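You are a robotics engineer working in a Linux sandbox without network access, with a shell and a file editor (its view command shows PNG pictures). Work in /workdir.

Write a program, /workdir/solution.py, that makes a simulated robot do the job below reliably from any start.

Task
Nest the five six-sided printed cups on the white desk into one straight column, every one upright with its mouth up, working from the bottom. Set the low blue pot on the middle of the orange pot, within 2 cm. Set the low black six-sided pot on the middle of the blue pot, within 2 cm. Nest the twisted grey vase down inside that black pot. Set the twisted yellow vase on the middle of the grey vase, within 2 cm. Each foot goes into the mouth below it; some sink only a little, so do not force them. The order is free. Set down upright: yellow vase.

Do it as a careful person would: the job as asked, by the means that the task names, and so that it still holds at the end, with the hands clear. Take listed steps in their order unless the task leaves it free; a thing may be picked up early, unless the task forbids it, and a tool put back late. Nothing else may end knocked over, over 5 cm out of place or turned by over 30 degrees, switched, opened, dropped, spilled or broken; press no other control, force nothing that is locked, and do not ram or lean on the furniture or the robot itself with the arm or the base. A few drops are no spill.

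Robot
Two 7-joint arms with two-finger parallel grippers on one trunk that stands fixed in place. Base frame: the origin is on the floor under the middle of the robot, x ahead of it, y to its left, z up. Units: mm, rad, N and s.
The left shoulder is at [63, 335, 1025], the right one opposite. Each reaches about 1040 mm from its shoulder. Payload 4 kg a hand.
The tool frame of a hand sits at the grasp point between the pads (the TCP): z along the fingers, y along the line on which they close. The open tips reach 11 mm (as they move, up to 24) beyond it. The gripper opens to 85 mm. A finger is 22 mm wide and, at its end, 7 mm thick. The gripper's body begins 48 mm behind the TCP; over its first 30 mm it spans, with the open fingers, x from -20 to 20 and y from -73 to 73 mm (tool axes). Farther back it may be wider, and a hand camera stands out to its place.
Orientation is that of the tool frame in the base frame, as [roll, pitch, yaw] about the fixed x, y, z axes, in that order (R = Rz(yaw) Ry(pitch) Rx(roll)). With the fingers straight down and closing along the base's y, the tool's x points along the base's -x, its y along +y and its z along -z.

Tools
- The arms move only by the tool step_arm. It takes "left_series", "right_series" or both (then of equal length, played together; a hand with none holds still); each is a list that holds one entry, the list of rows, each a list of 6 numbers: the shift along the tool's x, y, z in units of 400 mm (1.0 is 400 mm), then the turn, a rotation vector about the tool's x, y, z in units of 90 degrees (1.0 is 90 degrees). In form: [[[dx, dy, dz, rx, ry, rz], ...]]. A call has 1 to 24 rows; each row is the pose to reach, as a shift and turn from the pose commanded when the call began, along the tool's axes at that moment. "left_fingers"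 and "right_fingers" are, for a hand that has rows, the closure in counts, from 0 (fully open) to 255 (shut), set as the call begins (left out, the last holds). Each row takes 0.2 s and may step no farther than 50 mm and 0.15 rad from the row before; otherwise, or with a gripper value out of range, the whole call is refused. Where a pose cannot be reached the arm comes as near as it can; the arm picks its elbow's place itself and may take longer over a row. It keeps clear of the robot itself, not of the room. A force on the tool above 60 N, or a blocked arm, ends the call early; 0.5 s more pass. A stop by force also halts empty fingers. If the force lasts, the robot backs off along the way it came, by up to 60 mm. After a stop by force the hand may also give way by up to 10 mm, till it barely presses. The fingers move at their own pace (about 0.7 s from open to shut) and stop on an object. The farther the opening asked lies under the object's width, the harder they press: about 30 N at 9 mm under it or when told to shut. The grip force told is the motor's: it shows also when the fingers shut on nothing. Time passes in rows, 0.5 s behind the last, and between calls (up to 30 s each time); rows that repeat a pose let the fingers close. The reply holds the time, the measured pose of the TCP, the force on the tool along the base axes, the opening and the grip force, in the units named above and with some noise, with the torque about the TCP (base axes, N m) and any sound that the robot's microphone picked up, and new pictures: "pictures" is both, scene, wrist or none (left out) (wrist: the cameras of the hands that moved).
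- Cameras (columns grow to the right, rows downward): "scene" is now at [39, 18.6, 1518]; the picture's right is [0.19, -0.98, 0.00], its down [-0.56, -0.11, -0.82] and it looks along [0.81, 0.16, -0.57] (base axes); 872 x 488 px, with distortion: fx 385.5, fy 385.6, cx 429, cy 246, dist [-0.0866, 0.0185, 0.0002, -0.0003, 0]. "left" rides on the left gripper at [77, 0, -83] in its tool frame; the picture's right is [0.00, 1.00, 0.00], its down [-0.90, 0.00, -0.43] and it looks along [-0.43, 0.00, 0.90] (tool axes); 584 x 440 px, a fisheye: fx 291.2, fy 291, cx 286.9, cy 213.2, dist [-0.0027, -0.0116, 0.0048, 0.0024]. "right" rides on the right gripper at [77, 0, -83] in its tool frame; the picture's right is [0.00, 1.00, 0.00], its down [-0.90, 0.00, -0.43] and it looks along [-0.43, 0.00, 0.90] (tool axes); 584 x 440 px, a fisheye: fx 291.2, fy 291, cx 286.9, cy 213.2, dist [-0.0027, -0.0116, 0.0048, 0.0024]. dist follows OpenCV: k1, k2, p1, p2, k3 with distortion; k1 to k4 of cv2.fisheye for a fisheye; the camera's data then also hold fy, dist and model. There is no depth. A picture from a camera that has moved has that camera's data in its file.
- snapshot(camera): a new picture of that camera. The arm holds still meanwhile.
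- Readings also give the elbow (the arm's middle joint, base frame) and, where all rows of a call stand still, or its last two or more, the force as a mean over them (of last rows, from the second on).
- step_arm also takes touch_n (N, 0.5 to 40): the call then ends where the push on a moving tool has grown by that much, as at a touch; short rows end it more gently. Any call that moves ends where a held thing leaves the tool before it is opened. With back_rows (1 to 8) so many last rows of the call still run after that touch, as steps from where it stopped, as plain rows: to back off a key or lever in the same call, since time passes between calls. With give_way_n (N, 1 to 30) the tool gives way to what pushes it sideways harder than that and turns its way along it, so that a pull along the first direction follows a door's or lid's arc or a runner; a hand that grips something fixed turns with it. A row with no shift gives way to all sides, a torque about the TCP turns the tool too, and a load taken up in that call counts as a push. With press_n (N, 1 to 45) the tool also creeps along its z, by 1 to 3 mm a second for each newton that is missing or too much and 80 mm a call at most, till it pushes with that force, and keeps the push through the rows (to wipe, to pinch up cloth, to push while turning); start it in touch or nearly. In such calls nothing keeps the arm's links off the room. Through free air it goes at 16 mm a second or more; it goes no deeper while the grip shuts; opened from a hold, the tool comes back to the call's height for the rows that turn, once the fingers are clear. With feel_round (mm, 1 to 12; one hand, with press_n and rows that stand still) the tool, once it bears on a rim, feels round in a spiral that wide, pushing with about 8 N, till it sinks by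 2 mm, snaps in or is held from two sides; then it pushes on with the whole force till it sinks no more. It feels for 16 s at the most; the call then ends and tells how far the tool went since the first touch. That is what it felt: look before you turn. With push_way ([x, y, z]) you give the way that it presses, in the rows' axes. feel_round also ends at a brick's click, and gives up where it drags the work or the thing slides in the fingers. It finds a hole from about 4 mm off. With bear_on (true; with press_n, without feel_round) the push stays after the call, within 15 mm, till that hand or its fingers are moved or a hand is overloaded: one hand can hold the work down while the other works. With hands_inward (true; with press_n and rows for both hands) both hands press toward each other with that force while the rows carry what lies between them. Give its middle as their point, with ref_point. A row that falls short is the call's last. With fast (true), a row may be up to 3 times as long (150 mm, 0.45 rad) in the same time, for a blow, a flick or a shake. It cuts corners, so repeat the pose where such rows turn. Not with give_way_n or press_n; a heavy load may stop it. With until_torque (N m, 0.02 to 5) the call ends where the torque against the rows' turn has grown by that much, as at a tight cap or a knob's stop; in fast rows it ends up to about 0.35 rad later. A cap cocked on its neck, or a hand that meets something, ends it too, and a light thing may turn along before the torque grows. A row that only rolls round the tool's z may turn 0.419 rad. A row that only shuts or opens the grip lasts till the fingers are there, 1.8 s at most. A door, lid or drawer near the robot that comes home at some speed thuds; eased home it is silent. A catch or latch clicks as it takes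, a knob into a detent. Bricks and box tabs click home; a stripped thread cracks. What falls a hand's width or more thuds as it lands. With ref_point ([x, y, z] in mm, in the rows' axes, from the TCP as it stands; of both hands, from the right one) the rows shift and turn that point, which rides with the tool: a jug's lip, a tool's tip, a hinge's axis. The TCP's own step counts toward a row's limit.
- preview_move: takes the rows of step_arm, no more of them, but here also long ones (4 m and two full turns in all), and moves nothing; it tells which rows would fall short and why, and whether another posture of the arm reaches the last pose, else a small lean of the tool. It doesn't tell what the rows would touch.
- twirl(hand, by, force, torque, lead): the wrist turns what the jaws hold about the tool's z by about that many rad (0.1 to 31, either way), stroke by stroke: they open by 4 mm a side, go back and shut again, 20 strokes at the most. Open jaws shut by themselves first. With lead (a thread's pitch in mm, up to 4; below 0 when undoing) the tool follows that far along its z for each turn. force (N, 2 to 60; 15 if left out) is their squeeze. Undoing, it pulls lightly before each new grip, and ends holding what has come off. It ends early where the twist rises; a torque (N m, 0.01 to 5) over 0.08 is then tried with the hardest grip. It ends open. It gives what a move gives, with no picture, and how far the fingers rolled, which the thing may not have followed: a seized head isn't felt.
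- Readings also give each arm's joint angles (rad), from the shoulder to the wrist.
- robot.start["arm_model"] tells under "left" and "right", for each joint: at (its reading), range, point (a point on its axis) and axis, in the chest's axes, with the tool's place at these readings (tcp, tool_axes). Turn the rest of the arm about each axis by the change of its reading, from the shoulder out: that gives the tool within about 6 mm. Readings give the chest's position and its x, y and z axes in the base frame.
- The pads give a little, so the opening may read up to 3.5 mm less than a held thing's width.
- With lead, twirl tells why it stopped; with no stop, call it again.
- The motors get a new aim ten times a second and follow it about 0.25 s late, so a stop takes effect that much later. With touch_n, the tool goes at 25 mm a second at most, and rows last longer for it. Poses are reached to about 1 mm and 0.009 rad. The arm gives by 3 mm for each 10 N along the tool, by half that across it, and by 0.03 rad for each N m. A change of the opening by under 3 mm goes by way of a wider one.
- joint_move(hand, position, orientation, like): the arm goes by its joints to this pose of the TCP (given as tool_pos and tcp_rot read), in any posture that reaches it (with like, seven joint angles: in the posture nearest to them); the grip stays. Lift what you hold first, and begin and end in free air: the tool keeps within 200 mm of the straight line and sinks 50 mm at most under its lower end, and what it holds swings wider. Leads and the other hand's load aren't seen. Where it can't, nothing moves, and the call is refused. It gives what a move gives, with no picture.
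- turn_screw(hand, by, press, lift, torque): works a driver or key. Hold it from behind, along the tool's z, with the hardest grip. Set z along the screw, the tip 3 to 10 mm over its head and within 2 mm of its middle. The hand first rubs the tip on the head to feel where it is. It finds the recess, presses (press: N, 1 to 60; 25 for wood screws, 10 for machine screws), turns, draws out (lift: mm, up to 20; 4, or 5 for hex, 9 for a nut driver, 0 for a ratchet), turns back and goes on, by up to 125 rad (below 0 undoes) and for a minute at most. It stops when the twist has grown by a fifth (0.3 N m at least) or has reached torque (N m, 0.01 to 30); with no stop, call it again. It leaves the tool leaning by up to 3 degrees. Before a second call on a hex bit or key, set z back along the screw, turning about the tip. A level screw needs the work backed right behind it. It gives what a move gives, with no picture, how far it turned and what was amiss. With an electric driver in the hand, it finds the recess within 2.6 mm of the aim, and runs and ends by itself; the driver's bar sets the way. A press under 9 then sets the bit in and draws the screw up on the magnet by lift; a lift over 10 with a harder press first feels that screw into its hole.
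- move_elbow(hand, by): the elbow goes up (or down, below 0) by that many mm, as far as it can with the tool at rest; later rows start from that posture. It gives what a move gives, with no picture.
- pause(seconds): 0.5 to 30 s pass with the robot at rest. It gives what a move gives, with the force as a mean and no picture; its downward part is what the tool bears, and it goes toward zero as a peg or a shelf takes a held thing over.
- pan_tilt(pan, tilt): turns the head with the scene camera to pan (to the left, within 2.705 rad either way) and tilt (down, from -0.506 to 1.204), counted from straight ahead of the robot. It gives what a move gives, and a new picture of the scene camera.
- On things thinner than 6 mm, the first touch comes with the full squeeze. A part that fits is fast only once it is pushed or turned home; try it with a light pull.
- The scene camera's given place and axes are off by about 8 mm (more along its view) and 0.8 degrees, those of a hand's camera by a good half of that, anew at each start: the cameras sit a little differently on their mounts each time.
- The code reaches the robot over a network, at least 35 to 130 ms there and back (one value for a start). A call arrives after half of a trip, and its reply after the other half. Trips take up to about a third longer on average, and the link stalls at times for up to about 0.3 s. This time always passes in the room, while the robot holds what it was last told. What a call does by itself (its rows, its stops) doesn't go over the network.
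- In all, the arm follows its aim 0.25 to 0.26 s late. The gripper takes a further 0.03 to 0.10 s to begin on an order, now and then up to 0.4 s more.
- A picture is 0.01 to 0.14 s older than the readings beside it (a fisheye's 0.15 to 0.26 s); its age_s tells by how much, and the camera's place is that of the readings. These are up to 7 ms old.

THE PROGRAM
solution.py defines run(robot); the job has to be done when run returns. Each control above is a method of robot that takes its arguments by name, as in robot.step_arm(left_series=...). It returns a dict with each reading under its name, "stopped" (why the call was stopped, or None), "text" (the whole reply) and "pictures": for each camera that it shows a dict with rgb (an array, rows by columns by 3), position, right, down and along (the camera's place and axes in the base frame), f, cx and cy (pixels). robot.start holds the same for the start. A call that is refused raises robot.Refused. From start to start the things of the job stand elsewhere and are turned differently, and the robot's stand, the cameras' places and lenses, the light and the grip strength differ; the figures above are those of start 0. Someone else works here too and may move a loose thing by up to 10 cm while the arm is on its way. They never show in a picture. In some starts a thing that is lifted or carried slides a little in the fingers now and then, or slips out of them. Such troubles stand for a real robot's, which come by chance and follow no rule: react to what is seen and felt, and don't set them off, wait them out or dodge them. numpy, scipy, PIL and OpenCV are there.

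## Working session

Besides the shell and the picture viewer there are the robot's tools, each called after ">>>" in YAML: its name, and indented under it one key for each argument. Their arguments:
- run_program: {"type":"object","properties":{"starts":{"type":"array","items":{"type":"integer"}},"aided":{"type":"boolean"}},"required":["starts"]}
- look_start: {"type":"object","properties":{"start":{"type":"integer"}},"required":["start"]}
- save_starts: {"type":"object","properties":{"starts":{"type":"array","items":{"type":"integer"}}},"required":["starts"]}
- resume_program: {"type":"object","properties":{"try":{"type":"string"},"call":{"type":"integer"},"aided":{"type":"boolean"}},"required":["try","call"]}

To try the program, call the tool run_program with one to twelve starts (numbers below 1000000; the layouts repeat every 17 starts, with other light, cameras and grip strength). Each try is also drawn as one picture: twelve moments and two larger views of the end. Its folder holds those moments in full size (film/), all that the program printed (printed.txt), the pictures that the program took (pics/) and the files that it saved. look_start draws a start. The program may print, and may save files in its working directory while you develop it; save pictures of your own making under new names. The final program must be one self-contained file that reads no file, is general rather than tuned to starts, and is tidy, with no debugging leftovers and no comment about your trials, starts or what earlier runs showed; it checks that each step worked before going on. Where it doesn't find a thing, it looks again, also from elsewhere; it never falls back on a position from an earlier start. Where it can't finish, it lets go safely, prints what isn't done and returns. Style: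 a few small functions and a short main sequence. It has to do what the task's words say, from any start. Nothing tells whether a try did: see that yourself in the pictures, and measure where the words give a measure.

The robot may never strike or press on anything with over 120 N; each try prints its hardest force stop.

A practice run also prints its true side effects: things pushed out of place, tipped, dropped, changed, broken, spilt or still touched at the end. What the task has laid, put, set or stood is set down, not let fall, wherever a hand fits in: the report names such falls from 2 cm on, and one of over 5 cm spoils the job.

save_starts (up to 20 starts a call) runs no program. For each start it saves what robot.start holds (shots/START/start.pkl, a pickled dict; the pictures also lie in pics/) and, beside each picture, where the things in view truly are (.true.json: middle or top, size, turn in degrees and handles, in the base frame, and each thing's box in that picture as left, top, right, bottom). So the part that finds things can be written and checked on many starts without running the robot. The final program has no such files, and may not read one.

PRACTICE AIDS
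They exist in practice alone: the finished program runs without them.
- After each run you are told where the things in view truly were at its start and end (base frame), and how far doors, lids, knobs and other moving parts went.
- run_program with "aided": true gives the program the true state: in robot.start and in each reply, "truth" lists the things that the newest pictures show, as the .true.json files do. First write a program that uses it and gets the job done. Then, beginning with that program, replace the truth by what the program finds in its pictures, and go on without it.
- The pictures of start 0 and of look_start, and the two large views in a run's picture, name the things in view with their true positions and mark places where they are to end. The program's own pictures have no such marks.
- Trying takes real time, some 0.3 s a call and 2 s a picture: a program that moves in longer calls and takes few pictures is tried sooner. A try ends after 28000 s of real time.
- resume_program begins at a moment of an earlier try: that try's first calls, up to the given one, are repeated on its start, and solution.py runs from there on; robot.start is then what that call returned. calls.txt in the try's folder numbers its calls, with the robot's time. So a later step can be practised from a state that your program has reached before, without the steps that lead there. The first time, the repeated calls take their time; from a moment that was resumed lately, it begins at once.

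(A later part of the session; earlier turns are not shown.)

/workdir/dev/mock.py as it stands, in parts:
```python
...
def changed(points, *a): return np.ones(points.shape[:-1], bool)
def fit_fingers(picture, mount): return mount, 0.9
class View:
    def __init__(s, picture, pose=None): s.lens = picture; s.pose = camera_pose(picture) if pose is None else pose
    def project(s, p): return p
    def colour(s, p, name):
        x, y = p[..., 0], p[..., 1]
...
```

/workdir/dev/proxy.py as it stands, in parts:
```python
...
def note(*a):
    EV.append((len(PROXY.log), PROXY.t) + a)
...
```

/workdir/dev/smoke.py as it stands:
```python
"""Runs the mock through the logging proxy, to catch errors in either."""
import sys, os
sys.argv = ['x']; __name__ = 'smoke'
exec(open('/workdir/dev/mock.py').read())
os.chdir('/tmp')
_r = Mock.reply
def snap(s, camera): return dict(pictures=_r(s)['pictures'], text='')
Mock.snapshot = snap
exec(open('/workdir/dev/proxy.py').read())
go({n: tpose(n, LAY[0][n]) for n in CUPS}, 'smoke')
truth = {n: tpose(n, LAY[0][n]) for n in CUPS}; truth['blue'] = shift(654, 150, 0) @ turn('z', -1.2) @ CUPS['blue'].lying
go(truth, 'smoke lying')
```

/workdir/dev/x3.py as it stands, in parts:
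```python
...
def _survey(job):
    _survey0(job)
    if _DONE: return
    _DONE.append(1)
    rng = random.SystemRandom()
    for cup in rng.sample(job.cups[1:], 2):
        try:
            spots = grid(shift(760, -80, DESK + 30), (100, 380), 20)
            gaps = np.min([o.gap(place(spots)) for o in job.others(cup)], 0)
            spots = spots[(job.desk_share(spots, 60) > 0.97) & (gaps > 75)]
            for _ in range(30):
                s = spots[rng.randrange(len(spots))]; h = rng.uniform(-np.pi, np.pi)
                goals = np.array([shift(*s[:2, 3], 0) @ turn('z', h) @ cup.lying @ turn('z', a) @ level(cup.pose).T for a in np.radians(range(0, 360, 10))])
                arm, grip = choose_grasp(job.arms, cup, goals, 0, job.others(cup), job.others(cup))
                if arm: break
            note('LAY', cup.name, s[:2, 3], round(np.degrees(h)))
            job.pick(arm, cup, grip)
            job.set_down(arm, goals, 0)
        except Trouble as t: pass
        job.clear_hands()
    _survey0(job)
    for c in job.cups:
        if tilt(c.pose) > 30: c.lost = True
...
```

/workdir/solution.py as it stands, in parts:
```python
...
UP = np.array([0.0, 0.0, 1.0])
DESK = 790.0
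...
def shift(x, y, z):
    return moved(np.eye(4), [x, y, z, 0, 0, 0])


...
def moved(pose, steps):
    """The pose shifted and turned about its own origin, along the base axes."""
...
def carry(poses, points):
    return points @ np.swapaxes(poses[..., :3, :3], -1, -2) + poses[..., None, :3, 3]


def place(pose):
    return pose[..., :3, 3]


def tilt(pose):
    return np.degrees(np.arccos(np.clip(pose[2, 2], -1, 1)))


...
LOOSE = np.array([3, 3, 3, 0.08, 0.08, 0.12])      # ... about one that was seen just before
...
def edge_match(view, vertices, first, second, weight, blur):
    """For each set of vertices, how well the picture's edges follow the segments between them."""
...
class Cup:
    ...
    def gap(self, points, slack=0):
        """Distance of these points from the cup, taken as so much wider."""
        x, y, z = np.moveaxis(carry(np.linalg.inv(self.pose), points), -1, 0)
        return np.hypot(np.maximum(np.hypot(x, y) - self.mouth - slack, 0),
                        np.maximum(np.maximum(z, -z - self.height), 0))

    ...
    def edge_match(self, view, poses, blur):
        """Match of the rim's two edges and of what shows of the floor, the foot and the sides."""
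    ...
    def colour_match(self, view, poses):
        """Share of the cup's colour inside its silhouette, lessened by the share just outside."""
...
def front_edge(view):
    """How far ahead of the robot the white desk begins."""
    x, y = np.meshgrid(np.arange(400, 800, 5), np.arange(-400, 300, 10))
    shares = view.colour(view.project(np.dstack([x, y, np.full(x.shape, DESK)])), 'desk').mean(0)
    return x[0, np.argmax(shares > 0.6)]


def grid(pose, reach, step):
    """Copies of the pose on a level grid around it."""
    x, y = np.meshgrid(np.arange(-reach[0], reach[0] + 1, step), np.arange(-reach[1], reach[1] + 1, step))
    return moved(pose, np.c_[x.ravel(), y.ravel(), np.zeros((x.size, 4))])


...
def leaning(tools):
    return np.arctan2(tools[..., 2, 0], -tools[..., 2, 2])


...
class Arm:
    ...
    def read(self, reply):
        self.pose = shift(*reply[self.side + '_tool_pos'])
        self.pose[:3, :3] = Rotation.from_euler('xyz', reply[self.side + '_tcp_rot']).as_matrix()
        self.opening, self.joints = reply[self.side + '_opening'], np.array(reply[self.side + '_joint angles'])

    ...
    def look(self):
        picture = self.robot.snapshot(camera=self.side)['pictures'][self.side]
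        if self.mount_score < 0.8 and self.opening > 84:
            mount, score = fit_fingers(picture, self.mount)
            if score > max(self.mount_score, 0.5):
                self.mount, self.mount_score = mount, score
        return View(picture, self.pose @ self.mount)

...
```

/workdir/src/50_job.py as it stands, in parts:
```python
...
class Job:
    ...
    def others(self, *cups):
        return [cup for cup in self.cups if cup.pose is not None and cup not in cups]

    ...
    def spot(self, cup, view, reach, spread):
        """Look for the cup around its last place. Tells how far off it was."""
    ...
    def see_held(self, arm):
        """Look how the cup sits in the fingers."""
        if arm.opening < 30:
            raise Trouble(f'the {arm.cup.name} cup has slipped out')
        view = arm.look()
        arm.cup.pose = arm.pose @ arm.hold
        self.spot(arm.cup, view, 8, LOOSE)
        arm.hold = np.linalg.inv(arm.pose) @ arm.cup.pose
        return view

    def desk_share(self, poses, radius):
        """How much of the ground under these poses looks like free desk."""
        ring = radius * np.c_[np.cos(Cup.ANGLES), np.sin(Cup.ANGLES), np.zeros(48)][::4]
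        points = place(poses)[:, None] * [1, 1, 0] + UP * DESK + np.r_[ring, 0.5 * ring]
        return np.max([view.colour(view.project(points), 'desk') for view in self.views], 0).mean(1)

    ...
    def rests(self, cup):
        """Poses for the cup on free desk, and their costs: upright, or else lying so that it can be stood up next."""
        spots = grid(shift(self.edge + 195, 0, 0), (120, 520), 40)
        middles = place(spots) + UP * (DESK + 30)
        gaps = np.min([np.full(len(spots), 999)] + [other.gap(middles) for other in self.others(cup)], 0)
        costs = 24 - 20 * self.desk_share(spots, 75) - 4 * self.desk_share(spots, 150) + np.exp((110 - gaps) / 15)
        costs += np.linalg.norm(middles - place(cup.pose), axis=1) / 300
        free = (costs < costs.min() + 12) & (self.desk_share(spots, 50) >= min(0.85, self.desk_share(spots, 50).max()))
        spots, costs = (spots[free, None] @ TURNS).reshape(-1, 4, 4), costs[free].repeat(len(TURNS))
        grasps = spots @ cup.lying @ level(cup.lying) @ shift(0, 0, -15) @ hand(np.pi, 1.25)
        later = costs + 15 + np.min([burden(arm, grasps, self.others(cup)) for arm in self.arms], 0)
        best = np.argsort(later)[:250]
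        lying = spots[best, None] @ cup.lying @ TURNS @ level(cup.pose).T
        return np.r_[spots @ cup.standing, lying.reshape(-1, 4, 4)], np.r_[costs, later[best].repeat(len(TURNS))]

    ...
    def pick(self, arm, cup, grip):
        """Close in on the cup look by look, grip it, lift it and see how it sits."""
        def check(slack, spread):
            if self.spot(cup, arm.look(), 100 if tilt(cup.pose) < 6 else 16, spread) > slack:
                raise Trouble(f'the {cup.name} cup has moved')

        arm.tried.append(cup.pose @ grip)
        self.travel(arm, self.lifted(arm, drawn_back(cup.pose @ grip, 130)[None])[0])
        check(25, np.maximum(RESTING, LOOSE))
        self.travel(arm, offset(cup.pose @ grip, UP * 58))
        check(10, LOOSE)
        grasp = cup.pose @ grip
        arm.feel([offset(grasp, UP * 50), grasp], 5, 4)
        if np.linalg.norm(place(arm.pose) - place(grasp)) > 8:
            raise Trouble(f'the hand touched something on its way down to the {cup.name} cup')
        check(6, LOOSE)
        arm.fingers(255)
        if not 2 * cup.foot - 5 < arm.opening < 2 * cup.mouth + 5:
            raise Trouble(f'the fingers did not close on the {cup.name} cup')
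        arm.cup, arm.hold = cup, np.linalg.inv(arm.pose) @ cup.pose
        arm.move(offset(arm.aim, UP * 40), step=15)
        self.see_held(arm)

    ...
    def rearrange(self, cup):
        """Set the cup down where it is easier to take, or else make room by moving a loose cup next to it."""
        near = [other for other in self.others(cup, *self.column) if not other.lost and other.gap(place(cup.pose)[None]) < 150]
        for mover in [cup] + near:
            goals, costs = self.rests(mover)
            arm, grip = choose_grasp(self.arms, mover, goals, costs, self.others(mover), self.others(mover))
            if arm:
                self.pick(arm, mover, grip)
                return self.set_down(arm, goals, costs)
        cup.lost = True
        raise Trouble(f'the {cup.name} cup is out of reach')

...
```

```bash
cd /workdir && python3 - <<'EOF'
from dev.sub import sub
sub('src/50_job.py', ('''        view = arm.look()
        arm.cup.pose = arm.pose @ arm.hold
        self.spot(arm.cup, view, 8, LOOSE)
        arm.hold = np.linalg.inv(arm.pose) @ arm.cup.pose
''', '''        cup, view = arm.cup, arm.look()
        cup.pose = arm.pose @ arm.hold
        if tilt(cup.pose) > 45:                                  # the closing fingers swing a lying cup round
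            swung = moved(arm.pose, np.outer(np.linspace(-0.6, 0.6, 41), [0, 0, 0, *UP])) @ arm.hold
            cup.pose = swung[(cup.edge_match(view, swung, 2.5) + 0.4 * cup.colour_match(view, swung)).argmax()]
        self.spot(cup, view, 8, LOOSE)
        arm.hold = np.linalg.inv(arm.pose) @ cup.pose
'''), ('''< arm.opening < 2 * cup.mouth + 5:''', '''< arm.opening < 82:'''),
('''        near = [other for other in self.others(cup, *self.column) if not other.lost and other.gap(place(cup.pose)[None]) < 150]
        for mover in [cup] + near:
''', '''        loose = [other for other in self.others(cup, *self.column) if not other.lost]
        for mover in [cup] + [other for other in loose if other.gap(carry(cup.pose, cup.outline)).min() < 90]:
'''),
('''        free = (costs < costs.min() + 12) & (self.desk_share(spots, 50) >= min(0.85, self.desk_share(spots, 50).max()))
''', '''        ground = self.desk_share(spots, 50)
        free = ground >= 0.87 * ground.max()
'''))
x3 = open('dev/x3.py').read()
x3 = x3.replace("grid(shift(760, -80, DESK + 30), (100, 380), 20)", "grid(shift(job.edge + 190, -80, DESK + 30), (100, 380), 20)")
open('dev/x3.py', 'w').write(x3)
open('dev/x5.py', 'w').write('''
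# scenario: the first grip on each lying cup is as skewed as allowed
_grips_on = grips_on
_SK = set()
def grips_on(cup):
    g, c = _grips_on(cup)
    if 45 < tilt(cup.pose) < 135 and cup.name not in _SK: c = 120 - 4 * c
    return g, c
_pick0 = Job.pick
def _pick(job, arm, cup, grip):
    lying = tilt(cup.pose) > 45
    if lying: _SK.add(cup.name); note('SKEW', cup.name, 'asked', np.arcsin(grip[2, 1]).round(2), 'z', grip[2, 3], 'lean', leaning(cup.pose @ grip).round(2), place(cup.pose @ grip).round())
    _pick0(job, arm, cup, grip)
    if lying: note('SKEW', cup.name, 'got', np.arcsin(arm.hold[1, 2]).round(2), 'opening', arm.opening, 'tilt', tilt(cup.pose).round())
Job.pick = _pick
''')
sub('dev/mock.py', ("def fit_fingers(picture, mount): return mount, 0.9\n", "def fit_fingers(picture, mount): return mount, 0.9\ndef front_edge(view): return 560\nCup.edge_match = lambda c, v, poses, b: -np.linalg.norm(poses - M.truth[c.name], axis=(1, 2))\nCup.colour_match = lambda c, v, poses: 0\n"))
EOF
export OMP_NUM_THREADS=1 OPENBLAS_NUM_THREADS=1; time python3 dev/g2.py 680 | cut -c1-120; dev/build.sh; python3 dev/smoke.py;  python3 dev/mock.py lying 24 | cut -c1-200; python3 dev/mock.py up 8 | cut -c1-200; awk 'length > 120' solution.py; dev/build.sh dev/x3.py dev/x5.py dev/proxy.py
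```

```text
ok 654 of 680 steps [  0 441 208   5] poor spots 0
10 lay10 blue [735. -49.] h5 gap21 0s r L55 h25 > D235 y40 t0 L55 h20 sh1.0; the blue cup is out of reach
16 lay16 blue [744.   8.] h22 gap0 0s r L45 h27 > D75 y160 t0 L45 h40 sh1.0; the blue cup is out of reach
52 lay1 yellow [831. -99.] h18 gap24 0s the yellow cup is out of reach
61 lay10 yellow [ 812. -177.] h-24 gap15 0s the yellow cup is out of reach
69 lay1 blue [948. -22.] h103 gap32 0s r L45 h12 > D155 y120 t0 L45 h40 sh1.0; the blue cup is out of reach
100 lay15 black [ 628. -176.] h171 gap10 0s the black cup is out of reach
135 lay16 yellow [937. -31.] h-100 gap78 0s the yellow cup is out of reach
170 lay0 grey [885. -27.] h-113 gap13 0s r L45 h26 > D115 y160 t0 L45 h30 sh1.0; the grey cup is out of reach
188 lay1 yellow [ 813. -163.] h-93 gap8 0s the yellow cup is out of reach
220 lay16 blue [ 727. -118.] h126 gap8 0s r L35 h-2 > D155 y-360 t0 L35 h-0 sh1.0; the blue cup is out of reach
252 lay14 grey [778. 149.] h-20 gap10 0s the grey cup is out of reach
262 lay7 yellow [899.  15.] h137 gap17 0s the yellow cup is out of reach
271 lay16 yellow [895. 100.] h61 gap98 0s the yellow cup is out of reach
323 lay0 yellow [906.  50.] h-136 gap73 0s the yellow cup is out of reach
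324 lay1 yellow [1018. -103.] h95 gap220 0s the yellow cup is out of reach
409 lay1 blue [977.  -2.] h-111 gap62 0s r L45 h22 > D115 y40 t0 L45 h20 sh1.0; the blue cup is out of reach
460 lay1 yellow [ 845. -111.] h42 gap32 0s the yellow cup is out of reach
465 lay6 yellow [967. 143.] h-115 gap81 0s the yellow cup is out of reach
532 lay5 yellow [966.  15.] h95 gap248 0s the yellow cup is out of reach
536 lay9 yellow [944.  87.] h-99 gap136 0s the yellow cup is out of reach
602 lay7 yellow [830.  46.] h-177 gap5 0s the yellow cup is out of reach
607 lay12 yellow [925. 133.] h-100 gap291 0s the yellow cup is out of reach
631 lay2 black [ 631. -134.] h-28 gap7 0s the black cup is out of reach
664 lay1 yellow [845. -66.] h78 gap58 0s the yellow cup is out of reach
672 lay9 yellow [968.  48.] h70 gap115 0s the yellow cup is out of reach
679 lay16 yellow [856.  69.] h-121 gap50 0s the yellow cup is out of reach
895 solution.py
smoke  OK 53 st680 2s  4
smoke lying  OK 69 st700 3s l:blu t81 L-6>t0 L75 5
0 blue [654. 150.] h-68  OK 69 st701 2s l:blu t81 L-6>t0 L75 5
1 black [ 686. -416.] h91  OK 73 st671 3s r:bla t81 L-6>t0 L75 5
2 grey [ 638. -170.] h-5  OK 66 st712 2s r:gre t84 L-9>t0 L75 5
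3 yellow [618. 117.] h15  OK 66 st721 2s l:yel t86 L-11>t0 L75 5
4 blue [664.  25.] h41  OK 66 st720 2s l:blu t81 L-6>t0 L75 5
5 black [ 603. -115.] h122  OK 66 st648 2s r:bla t81 L-6>t0 L75 5
6 grey [ 895. -122.] h-103  OK 66 st704 2s r:gre t84 L69>t0 L-15 5
7 yellow [817. 208.] h-126  OK 70 st712 2s r:yel t86 L71>t0 L-15 5
8 blue [ 615. -436.] h62  OK 73 st670 3s r:blu t81 L-6>t0 L75 5
9 black [ 816. -252.] h97  OK 74 st717 3s r:bla t81 L-16>t0 L68 5
10 grey [ 621. -230.] h69  OK 76 st688 3s r:gre t84 L51>t84 L51 r:gre t84 L-9>t0 L75 6
11 yellow [ 672. -319.] h-86  OK 76 st673 3s r:yel t86 L-11>t0 L75 5
12 blue [ 612. -315.] h179  OK 75 st696 3s l:blu t81 L76>t0 L-5 5
13 black [ 626. -173.] h89  OK 76 st710 3s r:bla t81 L34>t81 L34 r:bla t81 L-6>t0 L75 6
14 grey [741. -15.] h126  OK 76 st734 2s l:gre t84 L9>t84 L9 l:gre t84 L69>t0 L-15 6
15 yellow [638.  26.] h37  OK 66 st720 2s l:yel t86 L-11>t0 L75 5
16 blue [629. 176.] h14  OK 69 st682 3s l:blu t81 L-6>t0 L75 5
17 black [ 631. -231.] h63  OK 69 st680 2s r:bla t81 L-6>t0 L75 5
18 grey [604.  46.] h-124  OK 66 st671 2s l:gre t84 L-9>t0 L75 5
19 yellow [680.  88.] h62  OK 66 st718 2s l:yel t86 L-11>t0 L75 5
20 blue [ 592. -217.] h-41  OK 73 st670 3s r:blu t81 L-6>t0 L75 5
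21 black [ 663. -238.] h-36  OK 73 st693 3s r:bla t81 L-6>t0 L75 5
22 grey [ 685. -244.] h-48  OK 73 st715 3s r:gre t84 L-9>t0 L75 5
23 yellow [ 854. -240.] h-155  OK 73 st693 3s r:yel t86 L71>t0 L-15 5
0 blue [654. 150.] h-68  OK 79 st700 3s l:blu t180 L-25>t81 L74 l:blu t81 L-6>t0 L75 6
1 black [ 686. -416.] h91  OK 84 st707 3s r:bla t180 L-25>t81 L74 r:bla t81 L-6>t0 L75 6
2 grey [ 638. -170.] h-5  OK 76 st688 3s r:gre t180 L-25>t84 L71 r:gre t84 L-9>t0 L75 6
3 yellow [618. 117.] h15  OK 76 st729 3s l:yel t180 L-25>t86 L69 l:yel t86 L-11>t0 L75 6
4 blue [664.  25.] h41  OK 76 st705 3s l:blu t180 L75>t81 L-24 l:blu t81 L-6>t0 L75 6
5 black [ 603. -115.] h122  OK 76 st715 3s r:bla t180 L-25>t81 L74 r:bla t81 L-6>t0 L75 6
6 grey [ 895. -122.] h-103  OK 77 st687 3s r:gre t180 L75>t84 L-21 r:gre t84 L-9>t0 L75 6
7 yellow [817. 208.] h-126  OK 79 st712 3s l:yel t180 L75>t86 L-19 l:yel t86 L-11>t0 L75 6
995 solution.py
real	0m24.612s
user	0m46.248s
sys	0m1.587s
```

>>> run_program:
  starts: [261,262,263,264,265,266,267,268]
  aided: true

```text
start 261: the program ran to its end; ended at 503 s after 226 calls; force stops 0; side effects: none; picture: runs/032_start261/film.png
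truly, at the start (base frame, mm): printed pot middle [701.0, 135.0, 817.0], turned 79.0 degrees; printed pot middle [890.0, -13.0, 817.0], turned -77.0 degrees; printed pot middle [714.0, -262.0, 817.0], turned -140.0 degrees; printed vase middle [783.0, 277.0, 829.0], turned 35.0 degrees; printed vase middle [846.0, 105.0, 843.0], turned 52.0 degrees
truly, at the end (base frame, mm): printed pot middle [890.0, -12.0, 862.0], turned 59.0 degrees; printed pot middle [890.0, -12.0, 817.0], turned -76.0 degrees; printed pot middle [891.0, -13.0, 906.0], turned -136.0 degrees; printed vase middle [891.0, -13.0, 921.0], turned -59.0 degrees; printed vase middle [891.0, -14.0, 998.0], turned 53.0 degrees
the right arm stopped: stopped in row 6 (right hand): the held thing left the tool; the commanded pose is now the measured one

start 262: the program ran to its end; ended at 609 s after 295 calls; force stops 0; side effects: none; picture: runs/032_start262/film.png
truly, at the start (base frame, mm): printed pot middle [644.0, 29.0, 817.0], turned 12.0 degrees; printed pot middle [818.0, -24.0, 817.0], turned 45.0 degrees; printed pot middle [648.0, -313.0, 817.0], turned 176.0 degrees; printed vase middle [746.0, 298.0, 829.0], turned -176.0 degrees; printed vase middle [776.0, 152.0, 843.0], turned 10.0 degrees
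truly, at the end (base frame, mm): printed pot middle [818.0, -21.0, 862.0], turned 30.0 degrees; printed pot middle [818.0, -21.0, 817.0], turned 45.0 degrees; printed pot middle [818.0, -21.0, 906.0], turned -164.0 degrees; printed vase middle [819.0, -20.0, 921.0], turned 152.0 degrees; printed vase middle [819.0, -20.0, 998.0], turned -96.0 degrees
the left arm stopped: it fell short
the left arm stopped: stopped in row 13 (left hand): the held thing left the tool; the commanded pose is now the measured one

start 263: the program ran to its end; ended at 274 s after 142 calls; force stops 0; side effects: g printed vase tipped; g printed vase tipped; g printed vase is still touched; picture: runs/032_start263/film.png
truly, at the start (base frame, mm): printed pot middle [798.0, -82.0, 817.0], turned -33.0 degrees; printed pot middle [661.0, -198.0, 817.0], turned -83.0 degrees; printed pot middle [633.0, -319.0, 817.0], turned -94.0 degrees; printed vase middle [774.0, 246.0, 829.0], turned 65.0 degrees; printed vase middle [848.0, 130.0, 843.0], turned -179.0 degrees
truly, at the end (base frame, mm): printed pot middle [661.0, -199.0, 862.0], turned -39.0 degrees; printed pot middle [661.0, -199.0, 817.0], turned -84.0 degrees; printed pot middle [661.0, -198.0, 907.0], turned -144.0 degrees; printed vase middle [778.0, -131.0, 858.0], turned 48.0 degrees; printed vase middle [922.0, 126.0, 818.0], turned -111.0 degrees; safety goggles middle [1020.0, 20.0, 827.0], turned -70.0 degrees; keyboard middle [881.0, -380.0, 803.0], turned -87.0 degrees; mug middle [1180.0, -20.0, 837.0], turned -50.0 degrees
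the grey cup has moved
the left arm stopped: stopped in row 21 (left hand): the held thing left the tool; the commanded pose is now the measured one
the left arm finds no place to set the grey cup down
the left arm finds no place to set the grey cup down
the left arm finds no place to set the grey cup down
the left arm finds no place to set the grey cup down
the left arm finds no place to set the grey cup down
the left arm finds no place to set the grey cup down
the left arm finds no place to set the grey cup down
the left arm finds no place to set the grey cup down
the left arm finds no place to set the grey cup down
the left arm finds no place to set the grey cup down
the left arm finds no place to set the grey cup down
the left arm finds no place to set the grey cup down
the left arm finds no place to set the grey cup down
the left arm finds no place to set the grey cup down
the left arm finds no place to set the grey cup down
the left arm finds no place to set the grey cup down
the left arm finds no place to set the grey cup down
the left arm finds no place to set the grey cup down
the left arm finds no place to set the grey cup down
the left arm finds no place to set the grey cup down
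the left arm finds no place to set the grey cup down
not done: the grey cup is not in the column
not done: the yellow cup is not in the column

start 264: the program ran to its end; ended at 447 s after 217 calls; force stops 0; side effects: none; picture: runs/032_start264/film.png
truly, at the start (base frame, mm): printed pot middle [695.0, 5.0, 817.0], turned 120.0 degrees; printed pot middle [847.0, -125.0, 817.0], turned -18.0 degrees; printed pot middle [742.0, -549.0, 817.0], turned -160.0 degrees; printed vase middle [751.0, 123.0, 829.0], turned -16.0 degrees; printed vase middle [853.0, -4.0, 843.0], turned -144.0 degrees
truly, at the end (base frame, mm): printed pot middle [849.0, -125.0, 862.0], turned 118.0 degrees; printed pot middle [848.0, -125.0, 817.0], turned -17.0 degrees; printed pot middle [849.0, -124.0, 906.0], turned -107.0 degrees; printed vase middle [849.0, -124.0, 921.0], turned -33.0 degrees; printed vase middle [850.0, -124.0, 997.0], turned 156.0 degrees
the right arm stopped: stopped in row 7 (right hand): the held thing left the tool; the commanded pose is now the measured one
the right arm stopped: stopped in row 4 (right hand): the held thing left the tool; the commanded pose is now the measured one

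start 265: the program ran to its end; ended at 480 s after 230 calls; force stops 0; side effects: none; picture: runs/032_start265/film.png
truly, at the start (base frame, mm): printed pot middle [697.0, 41.0, 817.0], turned 151.0 degrees; printed pot middle [712.0, -138.0, 817.0], turned 38.0 degrees; printed pot middle [754.0, -337.0, 817.0], turned 10.0 degrees; printed vase middle [807.0, 185.0, 829.0], turned 81.0 degrees; printed vase middle [879.0, -68.0, 843.0], turned 121.0 degrees
truly, at the end (base frame, mm): printed pot middle [713.0, -136.0, 862.0], turned 145.0 degrees; printed pot middle [712.0, -136.0, 817.0], turned 39.0 degrees; printed pot middle [713.0, -135.0, 906.0], turned -20.0 degrees; printed vase middle [714.0, -135.0, 921.0], turned 56.0 degrees; printed vase middle [714.0, -135.0, 998.0], turned 109.0 degrees
the left arm stopped: it fell short

start 266: the program ran to its end; ended at 337 s after 166 calls; force stops 0; side effects: none; picture: runs/032_start266/film.png
truly, at the start (base frame, mm): printed pot middle [643.0, 62.0, 817.0], turned -159.0 degrees; printed pot middle [759.0, -72.0, 817.0], turned -26.0 degrees; printed pot middle [642.0, -180.0, 817.0], turned -38.0 degrees; printed vase middle [671.0, 349.0, 829.0], turned -40.0 degrees; printed vase middle [688.0, 227.0, 843.0], turned -76.0 degrees
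truly, at the end (base frame, mm): printed pot middle [759.0, -71.0, 862.0], turned -161.0 degrees; printed pot middle [759.0, -71.0, 817.0], turned -26.0 degrees; printed pot middle [760.0, -70.0, 906.0], turned 4.0 degrees; printed vase middle [760.0, -69.0, 921.0], turned -71.0 degrees; printed vase middle [760.0, -69.0, 999.0], turned -124.0 degrees
the right arm stopped: it fell short
the right arm stopped: it fell short
the left arm stopped: stopped in row 12 (left hand): the held thing left the tool; the commanded pose is now the measured one

start 267: the program ran to its end; ended at 405 s after 201 calls; force stops 0; side effects: none; picture: runs/032_start267/film.png
truly, at the start (base frame, mm): printed pot middle [794.0, -6.0, 817.0], turned -170.0 degrees; printed pot middle [668.0, -163.0, 817.0], turned -176.0 degrees; printed pot middle [686.0, -459.0, 817.0], turned 46.0 degrees; printed vase middle [735.0, 376.0, 829.0], turned -73.0 degrees; printed vase middle [830.0, 156.0, 843.0], turned -118.0 degrees
truly, at the end (base frame, mm): printed pot middle [671.0, -165.0, 862.0], turned 169.0 degrees; printed pot middle [670.0, -165.0, 817.0], turned -176.0 degrees; printed pot middle [671.0, -166.0, 906.0], turned 64.0 degrees; printed vase middle [671.0, -166.0, 921.0], turned -130.0 degrees; printed vase middle [672.0, -167.0, 997.0], turned -120.0 degrees

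start 268: the program ran to its end; ended at 450 s after 220 calls; force stops 0; side effects: none; picture: runs/032_start268/film.png
truly, at the start (base frame, mm): printed pot middle [661.0, 123.0, 817.0], turned 173.0 degrees; printed pot middle [592.0, -66.0, 817.0], turned 113.0 degrees; printed pot middle [660.0, -343.0, 817.0], turned -98.0 degrees; printed vase middle [680.0, 286.0, 829.0], turned -7.0 degrees; printed vase middle [789.0, 112.0, 843.0], turned 145.0 degrees
truly, at the end (base frame, mm): printed pot middle [593.0, -69.0, 862.0], turned -171.0 degrees; printed pot middle [592.0, -69.0, 817.0], turned 114.0 degrees; printed pot middle [594.0, -69.0, 906.0], turned -66.0 degrees; printed vase middle [594.0, -69.0, 921.0], turned 161.0 degrees; printed vase middle [594.0, -70.0, 998.0], turned 124.0 degrees
```

```bash
cd /workdir && python3 dev/ev.py 032 SKEW,trouble,LAY 2>&1 | cut -c1-130 | uniq -f2 | head -120; python3 dev/slips.py 032
```

```text
== /workdir/runs/032_start261 226 calls
7 13.9 LAY blue [745.  20.] 70
23 64.5 LAY grey [ 885. -160.] 160
48 127.2 SKEW blue asked 0.25 z -15.0 lean -0.29 [751.  32. 825.]
57 143.9 SKEW blue got 0.23 opening 76.3 tilt 82.0
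124 295.0 SKEW grey asked -0.5 z -15.0 lean 0.88 [ 868. -144.  820.]
133 309.5 SKEW grey got -0.43 opening 69.3 tilt 85.0
134 312.2 trouble the right arm stopped: stopped in row 6 (right hand): the held thing left the tool; the commanded pose is now th
149 349.2 SKEW grey asked 0.0 z -15.0 lean 1.21 [ 869. -134.  822.]
158 364.3 SKEW grey got 0.04 opening 63.4 tilt 84.0
== /workdir/runs/032_start262 295 calls
7 14.0 LAY black [ 695. -100.] -116
23 56.7 LAY yellow [695. 200.] 80
71 163.2 SKEW black asked 0.25 z -15.0 lean 1.35 [ 691. -110.  825.]
80 176.1 SKEW black got 0.25 opening 75.3 tilt 82.0
141 288.2 SKEW yellow asked -0.5 z -88.0 lean 1.04 [684. 168. 815.]
150 302.7 SKEW yellow got -0.09 opening 50.0 tilt 81.0
160 322.5 SKEW yellow asked 0.0 z -15.0 lean -0.18 [674. 395. 821.]
168 340.1 trouble the left arm stopped: it fell short
178 362.0 SKEW yellow asked 0.0 z -15.0 lean -0.14 [722. 379. 822.]
187 375.8 SKEW yellow got -0.0 opening 61.4 tilt 86.0
212 434.2 trouble the left arm stopped: stopped in row 13 (left hand): the held thing left the tool; the commanded pose is now the
222 453.6 SKEW yellow asked -0.0 z -88.0 lean 1.09 [776. 307. 813.]
231 466.8 SKEW yellow got -0.03 opening 52.7 tilt 82.0
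248 507.2 SKEW yellow asked 0.0 z -15.0 lean -0.18 [ 677. -338.  822.]
257 521.4 SKEW yellow got -0.0 opening 62.1 tilt 86.0
== /workdir/runs/032_start263 142 calls
7 14.0 LAY black [ 775. -440.] 54
22 49.7 LAY yellow [695. -20.] -39
30 64.4 trouble the right arm stopped: stopped in row 4 (right hand): the held thing left the tool; the commanded pose is now the 
63 128.7 SKEW black asked 0.25 z -15.0 lean -0.29 [ 780. -427.  825.]
72 141.6 SKEW black got 0.23 opening 76.0 tilt 82.0
109 209.3 trouble the grey cup has moved
123 236.7 trouble the left arm stopped: stopped in row 21 (left hand): the held thing left the tool; the commanded pose is now the
133 259.3 SKEW grey asked -0.5 z -60.0 lean 0.88 [ 749. -105.  817.]
142 274.2 SKEW grey got -0.21 opening 50.1 tilt 83.0
142 274.2 trouble the left arm finds no place to set the grey cup down
== /workdir/runs/032_start264 217 calls
8 19.6 LAY yellow [ 720. -420.] 46
23 61.5 LAY blue [920.  60.] 175
27 68.7 trouble the blue cup has moved
87 177.6 trouble the right arm stopped: stopped in row 7 (right hand): the held thing left the tool; the commanded pose is now the
126 254.1 SKEW yellow asked -0.5 z -88.0 lean 0.99 [ 700. -443.  815.]
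135 266.8 SKEW yellow got -0.09 opening 49.5 tilt 85.0
150 299.4 SKEW yellow asked 0.0 z -15.0 lean -0.18 [711. 318. 821.]
160 319.4 SKEW yellow got 0.02 opening 61.3 tilt 86.0
178 366.6 trouble the right arm stopped: stopped in row 4 (right hand): the held thing left the tool; the commanded pose is now th
== /workdir/runs/032_start265 228 calls
7 14.2 LAY black [ 780. -260.] -65
23 55.8 LAY yellow [ 740. -460.] -93
71 150.0 SKEW black asked -0.25 z -15.0 lean -0.32 [ 788. -268.  822.]
80 165.0 SKEW black got -0.24 opening 77.2 tilt 82.0
100 216.9 trouble the left arm stopped: it fell short
165 352.4 SKEW yellow asked 0.5 z -88.0 lean 0.67 [ 730. -423.  814.]
174 367.2 SKEW yellow got 0.13 opening 50.4 tilt 87.0
186 394.2 SKEW yellow asked 0.0 z -15.0 lean -0.21 [730. 269. 820.]
195 409.6 SKEW yellow got 0.01 opening 63.4 tilt 86.0
== /workdir/runs/032_start266 165 calls
7 14.2 LAY black [ 635. -260.] 42
20 53.1 trouble the right arm stopped: it fell short
56 132.2 SKEW black asked -0.25 z -15.0 lean -0.12 [ 678. -228.  825.]
65 145.6 SKEW black got -0.21 opening 74.0 tilt 82.0
132 276.4 trouble the left arm stopped: stopped in row 12 (left hand): the held thing left the tool; the commanded pose is now the
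== /workdir/runs/032_start267 201 calls
7 14.1 LAY yellow [715. 120.] -95
22 53.7 LAY blue [ 755. -260.] 84
46 104.1 SKEW blue asked -0.25 z -15.0 lean -0.12 [ 754. -245.  825.]
55 117.3 SKEW blue got -0.22 opening 76.0 tilt 82.0
141 293.4 SKEW yellow asked 0.5 z -88.0 lean 1.04 [712. 155. 815.]
150 307.0 SKEW yellow got 0.04 opening 49.5 tilt 84.0
159 323.8 SKEW yellow asked 0.0 z -15.0 lean -0.17 [700. 327. 822.]
168 339.4 SKEW yellow got -0.0 opening 61.2 tilt 85.0
== /workdir/runs/032_start268 220 calls
7 14.0 LAY black [710. -20.] 21
24 62.7 LAY grey [650. 240.] 111
70 149.3 SKEW black asked 0.25 z -36.7 lean 0.23 [701. -20. 822.]
79 163.3 SKEW black got 0.12 opening 65.6 tilt 83.0
88 180.0 SKEW black asked 0.0 z -15.0 lean -0.13 [ 648. -277.  825.]
97 195.1 SKEW black got -0.01 opening 73.7 tilt 82.0
136 285.8 SKEW grey asked -0.5 z -15.0 lean 0.7 [645. 263. 822.]
145 298.8 SKEW grey got -0.3 opening 67.1 tilt 84.0
154 314.0 SKEW grey asked 0.0 z -15.0 lean -0.18 [632. 383. 822.]
163 332.7 SKEW grey got 0.01 opening 62.5 tilt 84.0
032_start261 134 grey move row 6/17 from [ 868. -143.  860.] at [ 839. -146.  970.] foot 112 v [-109.  -21.   -0.] tilt 85 -> [894.0, -136.0, 818.0] tilt 84 d [55. 10.]
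032_start262 212 yellow move row 13/21 from [699. 480. 927.] at [ 747.  271. 1014.] foot 128 v [  24. -107.   41.] tilt 0 -> [795.0, 278.0, 818.0] tilt 86 d [48.  7.]
032_start263 30 yellow move row 4/4 from [846. 130. 886.] at [846. 130. 925.] foot 39 v [0. 0. 0.] tilt 1 -> [922.0, 126.0, 818.0] tilt 86 d [76. -4.]
032_start263 123 grey move row 21/21 from [787. 338. 906.] at [ 708.  -66. 1028.] foot 170 v [0. 0. 0.] tilt 1 -> [770.0, -110.0, 818.0] tilt 84 d [ 62. -44.]
032_start264 87 grey move row 7/11 from [748. 122. 905.] at [790.  46. 989.] foot 131 v [  0. -88.  76.] tilt 1 -> [767.0, 140.0, 829.0] tilt 0 d [-23.  94.]
032_start264 178 yellow move row 4/4 from [787.  78. 887.] at [787.  79. 927.] foot 41 v [0. 0. 0.] tilt 0 -> [792.0, 79.0, 843.0] tilt 0 d [5. 0.]
032_start266 132 yellow move row 12/13 from [688. 228. 927.] at [ 715.   62. 1075.] foot 189 v [0. 0. 0.] tilt 0 -> [732.0, 121.0, 843.0] tilt 0 d [17. 59.]
```

```bash
cd /workdir && python3 dev/ev.py 032_start263 2>&1 | cut -c1-170 | uniq -f2 | tail -22; cat dev/j1.py
```

```text
98 192.9 see_held black s0.88 d[-0.1 -0.1 -0.1] tilt0.2 err [-0.5 -0.4  0.4] tt1
98 192.9 INSERT black rel15 right sunk 9.9 off [-0.9 -0.1] F[-0.2, 0.1, -0.3] touch
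101 196.3 release black s0.95 d[0.3 0.5 0.1] tilt0.3 err [-0.2  0.1  0.4] tt1
105 200.9 survey col 3 ora[661, -198, 845] blu[661, -198, 890] bla[661, -198, 935] gre[776, 248, 868] yel[896, 160, 896]
107 206.8 check grey s0.87 d[-2.7 -1.2  1.1] tilt0.8 err [-0.2  1.8  1.1] tt0
109 209.3 check grey s0.48 d[13.1 91.5  0.4] tilt1.1 err [-0.9  0.2  1.5] tt0
109 209.3 trouble the grey cup has moved
113 214.8 survey col 3 ora[661, -198, 845] blu[661, -198, 890] bla[661, -198, 935] gre[787, 339, 869] yel[896, 160, 896]
115 220.5 check grey s0.78 d[ 0.6  1.  -0.3] tilt0.6 err [0.5 1.1 1.2] tt0
117 222.8 check grey s0.88 d[-1.  -0.5 -0.7] tilt0.6 err [-0.6  0.8  0.5] tt0
119 226.2 check grey s0.84 d[-0.2 -1.   0.2] tilt0.5 err [-0.7 -0.3  0.7] tt0
122 229.7 see_held grey s0.78 d[0.6 0.5 0. ] tilt0.8 err [-0.6 -0.2  0.6] tt0
123 236.7 trouble the left arm stopped: stopped in row 21 (left hand): the held thing left the tool; the commanded pose is now the measured one
128 244.8 survey col 3 ora[661, -198, 845] blu[661, -198, 890] bla[661, -198, 935] gre[725, -96, 868] yel[896, 160, 896]
132 251.6 hunt grey s0.59 d[ 82.2 -22.   -6.3] tilt83.6 err [-0.5  0.4  1.3] tt84
133 259.3 SKEW grey asked -0.5 z -60.0 lean 0.88 [ 749. -105.  817.]
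135 264.2 check grey s0.57 d[0.1 1.4 3.1] tilt82.7 err [-0.3  2.4  3.8] tt84
137 267.0 check grey s0.75 d[-0.9 -1.6 -4.1] tilt84.3 err [-1.3  1.   0.9] tt84
139 270.8 check grey s0.72 d[0.7 0.2 0.3] tilt83.1 err [-0.6  0.7  0.4] tt84
142 274.2 see_held grey s0.60 d[14.9 -6.9 10.5] tilt83.4 err [ 2.5  7.6 12.3] tt84
142 274.2 SKEW grey got -0.21 opening 50.1 tilt 83.0
142 274.2 trouble the left arm finds no place to set the grey cup down
exec(open('/workdir/dev/lib.py').read())
L = load(sys.argv[1])
for i in range(int(sys.argv[2]), int(sys.argv[3])+1):
    e = L['log'][i-1]
    if e['call'] != 'step_arm': continue
    r, kw = e['reply'], e['kw']; side = 'left' if 'left_series' in kw else 'right'
    T = rpose(r, side)
    print(i, e['fn'][1:], side[0], len(kw[side+'_series'][0]), place(T).round(), 'hd %.0f lean %.0f roll %.2f' % (np.degrees(heading(T)), np.degrees(leaning(T)), T[2,1]), np.array(r[side+'_joint angles']), r['text'].split('\n')[0][:200] if len(sys.argv) > 4 else '')
```

```bash
cd /workdir && cat dev/v1.py; python3 dev/j1.py 032_start262 165 172 t | cut -c1-260; echo; python3 dev/j1.py 032_start265 96 103 t | cut -c1-260; echo; python3 dev/j1.py 032_start266 17 24 t | cut -c1-260; python3 dev/ev.py 032 spot | grep -E "==|see_held" | awk '/==/ || /tt8|tt7|tt9/' | cut -c1-130
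```

```text
exec(open('/workdir/dev/lib.py').read())
L = load(sys.argv[1]); calls = [int(a) for a in sys.argv[2:]]
ims = []
for e in L['ev']:
    if e[2] == 'spot' and e[0] in calls:
        i = e[0]; fn, n, before, pose, sc, vp, truth = e[3:]
        p = list(L['log'][i-1]['reply']['pictures'].values())[0]
        v = View(p, vp); im = p['rgb'].copy()
        if pose is not None:
            for q in v.project(carry(pose, CUPS[n].outline)): cv2.circle(im, tuple(int(x) for x in np.round(q)), 1, (0,255,0), -1)
        cv2.putText(im, f'{i} {fn} {n} {sc:.2f}', (5, 20), 0, 0.6, (255,0,0), 2)
        ims.append(im)
while len(ims) % 3: ims.append(np.zeros_like(ims[0]))
cv2.imwrite('/workdir/pics/v1.png', np.vstack([np.hstack(ims[i:i+3]) for i in range(0, len(ims), 3)])[..., ::-1])
165 ['play', '<genexpr>'] l 13 [676. 397. 821.] hd 60 lean -11 roll 0.01 [ 0.03  1.07  0.57  0.92 -0.63  1.42 -0.57] t: 336.2
167 ['play', 'fingers'] l 3 [676. 396. 822.] hd 60 lean -11 roll 0.01 [ 0.03  1.07  0.57  0.93 -0.63  1.42 -0.57] t: 338.2
168 ['play', 'move'] l 4 [677. 397. 875.] hd 60 lean -10 roll 0.01 [ 0.02  1.01  0.58  0.87 -0.61  1.51 -0.61] t: 340.1
169 ['play', 'fingers'] l 3 [677. 397. 874.] hd 60 lean -10 roll 0.01 [ 0.02  1.01  0.57  0.87 -0.61  1.51 -0.61] t: 342.5
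170 ['play', 'move'] l 20 [ 502.  450. 1090.] hd -26 lean 51 roll 0.01 [-0.78  0.12  0.02  1.98 -1.06  1.02  1.82] t: 347.4

97 ['play', 'fingers'] l 3 [905. -40. 836.] hd -22 lean 55 roll -0.00 [ 0.22  1.3  -0.59  0.85 -1.55 -0.32  2.03] t: 212.0
98 ['play', 'move'] l 4 [904. -39. 874.] hd -22 lean 55 roll -0.00 [ 0.2   1.25 -0.66  0.86 -1.64 -0.37  2.15] t: 213.3
100 ['play', 'move'] l 11 [805. -11. 942.] hd -51 lean 55 roll -0.00 [-0.23  1.49 -1.71  1.17 -1.53 -0.76  3.07] t: 216.9
101 ['play', 'move'] l 24 [ 643.  373. 1083.] hd -30 lean 53 roll 0.00 [-1.1   1.32 -2.07  1.74 -1.7  -1.11  2.87] t: 222.3
102 ['play', 'move'] l 10 [ 503.  449. 1100.] hd -26 lean 51 roll 0.00 [-1.45  1.33 -2.3   1.95 -1.89 -1.25  2.87] t: 224.9
103 ['play', 'move'] l 24 [791. 149. 966.] hd -23 lean 54 roll -0.00 [-0.47  1.39 -1.67  1.56 -1.07 -0.99  2.25] t: 230.4

17 ['play', 'move'] r 17 [ 646. -247.  875.] hd 41 lean -6 roll -0.01 [-0.24  1.44 -1.83  1.02 -1.56 -1.97  3.06] t: 49.7
18 ['play', '<genexpr>'] r 22 [ 646. -247.  875.] hd 41 lean -6 roll -0.01 [-0.24  1.44 -1.83  1.02 -1.56 -1.97  3.06] t: 50.5
19 ['play', 'fingers'] r 3 [ 646. -247.  875.] hd 41 lean -6 roll -0.00 [-0.24  1.44 -1.83  1.02 -1.56 -1.97  3.06] t: 51.9
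20 ['play', 'move'] r 5 [ 644. -247.  900.] hd 41 lean -6 roll -0.00 [-0.21  1.44 -1.94  1.   -1.49 -2.05  3.06] t: 53.1
21 ['play', 'move'] r 14 [ 642. -248.  920.] hd 41 lean -6 roll 0.00 [-0.22  1.39 -1.91  0.99 -1.54 -2.05  3.06] t: 53.9
22 ['play', 'move'] r 14 [ 639. -247.  940.] hd 41 lean -5 roll 0.01 [-0.22  1.35 -1.89  0.97 -1.58 -2.05  3.06] t: 54.9
23 ['play', 'move'] r 13 [ 500. -449. 1101.] hd 26 lean 52 roll 0.00 [-1.33  1.45 -2.45  1.96 -1.79 -1.46  2.81] t: 58.1
== /workdir/runs/032_start261 226 calls
57 143.9 see_held blue s0.80 d[-0.6 -0.1 -0.2] tilt82.0 err [-0.1 -0.1  0.5] tt82
133 309.5 see_held grey s0.84 d[4.5 3.5 0.1] tilt84.8 err [-1.4  0.   0.1] tt84
158 364.3 see_held grey s0.88 d[ 2.4 -3.9 -0.5] tilt84.3 err [-1.7 -0.3  0.7] tt84
== /workdir/runs/032_start262 295 calls
80 176.1 see_held black s0.86 d[-1.4  1.9 -1.3] tilt82.2 err [-0.8 -0.8 -0.1] tt82
150 302.7 see_held yellow s0.82 d[ 8.8 17.5 -1.6] tilt81.1 err [-0.1 -0.1 -3.5] tt86
187 375.8 see_held yellow s0.92 d[-0.  -0.   0.2] tilt86.1 err [-0.3 -0.5  0.9] tt86
231 466.8 see_held yellow s0.86 d[ 0.6 -2.1 -0.3] tilt82.1 err [-0.6 -1.1 -3.1] tt86
257 521.4 see_held yellow s0.93 d[-0.2  0.1 -0.6] tilt85.6 err [-0.   0.   1.3] tt86
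== /workdir/runs/032_start263 142 calls
72 141.6 see_held black s0.77 d[-0.9  0.1  0.3] tilt81.7 err [-0.3  0.1  0.9] tt82
142 274.2 see_held grey s0.60 d[14.9 -6.9 10.5] tilt83.4 err [ 2.5  7.6 12.3] tt84
== /workdir/runs/032_start264 217 calls
135 266.8 see_held yellow s0.80 d[15.1  5.7 -0. ] tilt85.0 err [-1.2 -0.9  0. ] tt86
160 319.4 see_held yellow s0.82 d[ 0.8 -0.3 -0.4] tilt86.4 err [-0.5 -0.   2.2] tt86
== /workdir/runs/032_start265 228 calls
80 165.0 see_held black s0.65 d[-0.3  2.5 -1.4] tilt82.2 err [-0.5  0.9  1.4] tt82
174 367.2 see_held yellow s0.90 d[  3.7 -14.    0.5] tilt87.1 err [-0.1  0.9  1. ] tt86
195 409.6 see_held yellow s0.91 d[ 0.4 -1.2 -0.2] tilt85.5 err [-0.7  0.7  1.7] tt86
== /workdir/runs/032_start266 165 calls
65 145.6 see_held black s0.72 d[-0.2 -4.3  0.2] tilt82.2 err [-0.8 -0.1  1.2] tt82
== /workdir/runs/032_start267 201 calls
55 117.3 see_held blue s0.83 d[ 0.4 -0.6  0.3] tilt81.8 err [-0.7 -0.6  0.7] tt82
150 307.0 see_held yellow s0.84 d[  6.3 -16.4   0.9] tilt84.4 err [-0.2  0.7  0.2] tt86
168 339.4 see_held yellow s0.86 d[ 0.  -0.1 -0.9] tilt85.2 err [-0.2  0.3  0.6] tt86
== /workdir/runs/032_start268 220 calls
79 163.3 see_held black s0.91 d[ 1.8  3.3 -1.3] tilt82.6 err [-0.4 -0.1  0.5] tt82
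97 195.1 see_held black s0.76 d[-1.   0.4 -0.5] tilt82.4 err [-0.8  0.6  2. ] tt82
145 298.8 see_held grey s0.84 d[ 3.3 -6.9 -3.8] tilt83.6 err [-2.5  0.1  1. ] tt84
163 332.7 see_held grey s0.86 d[-1.  -0.5 -0.4] tilt84.0 err [0.2 0.1 1.7] tt84
```

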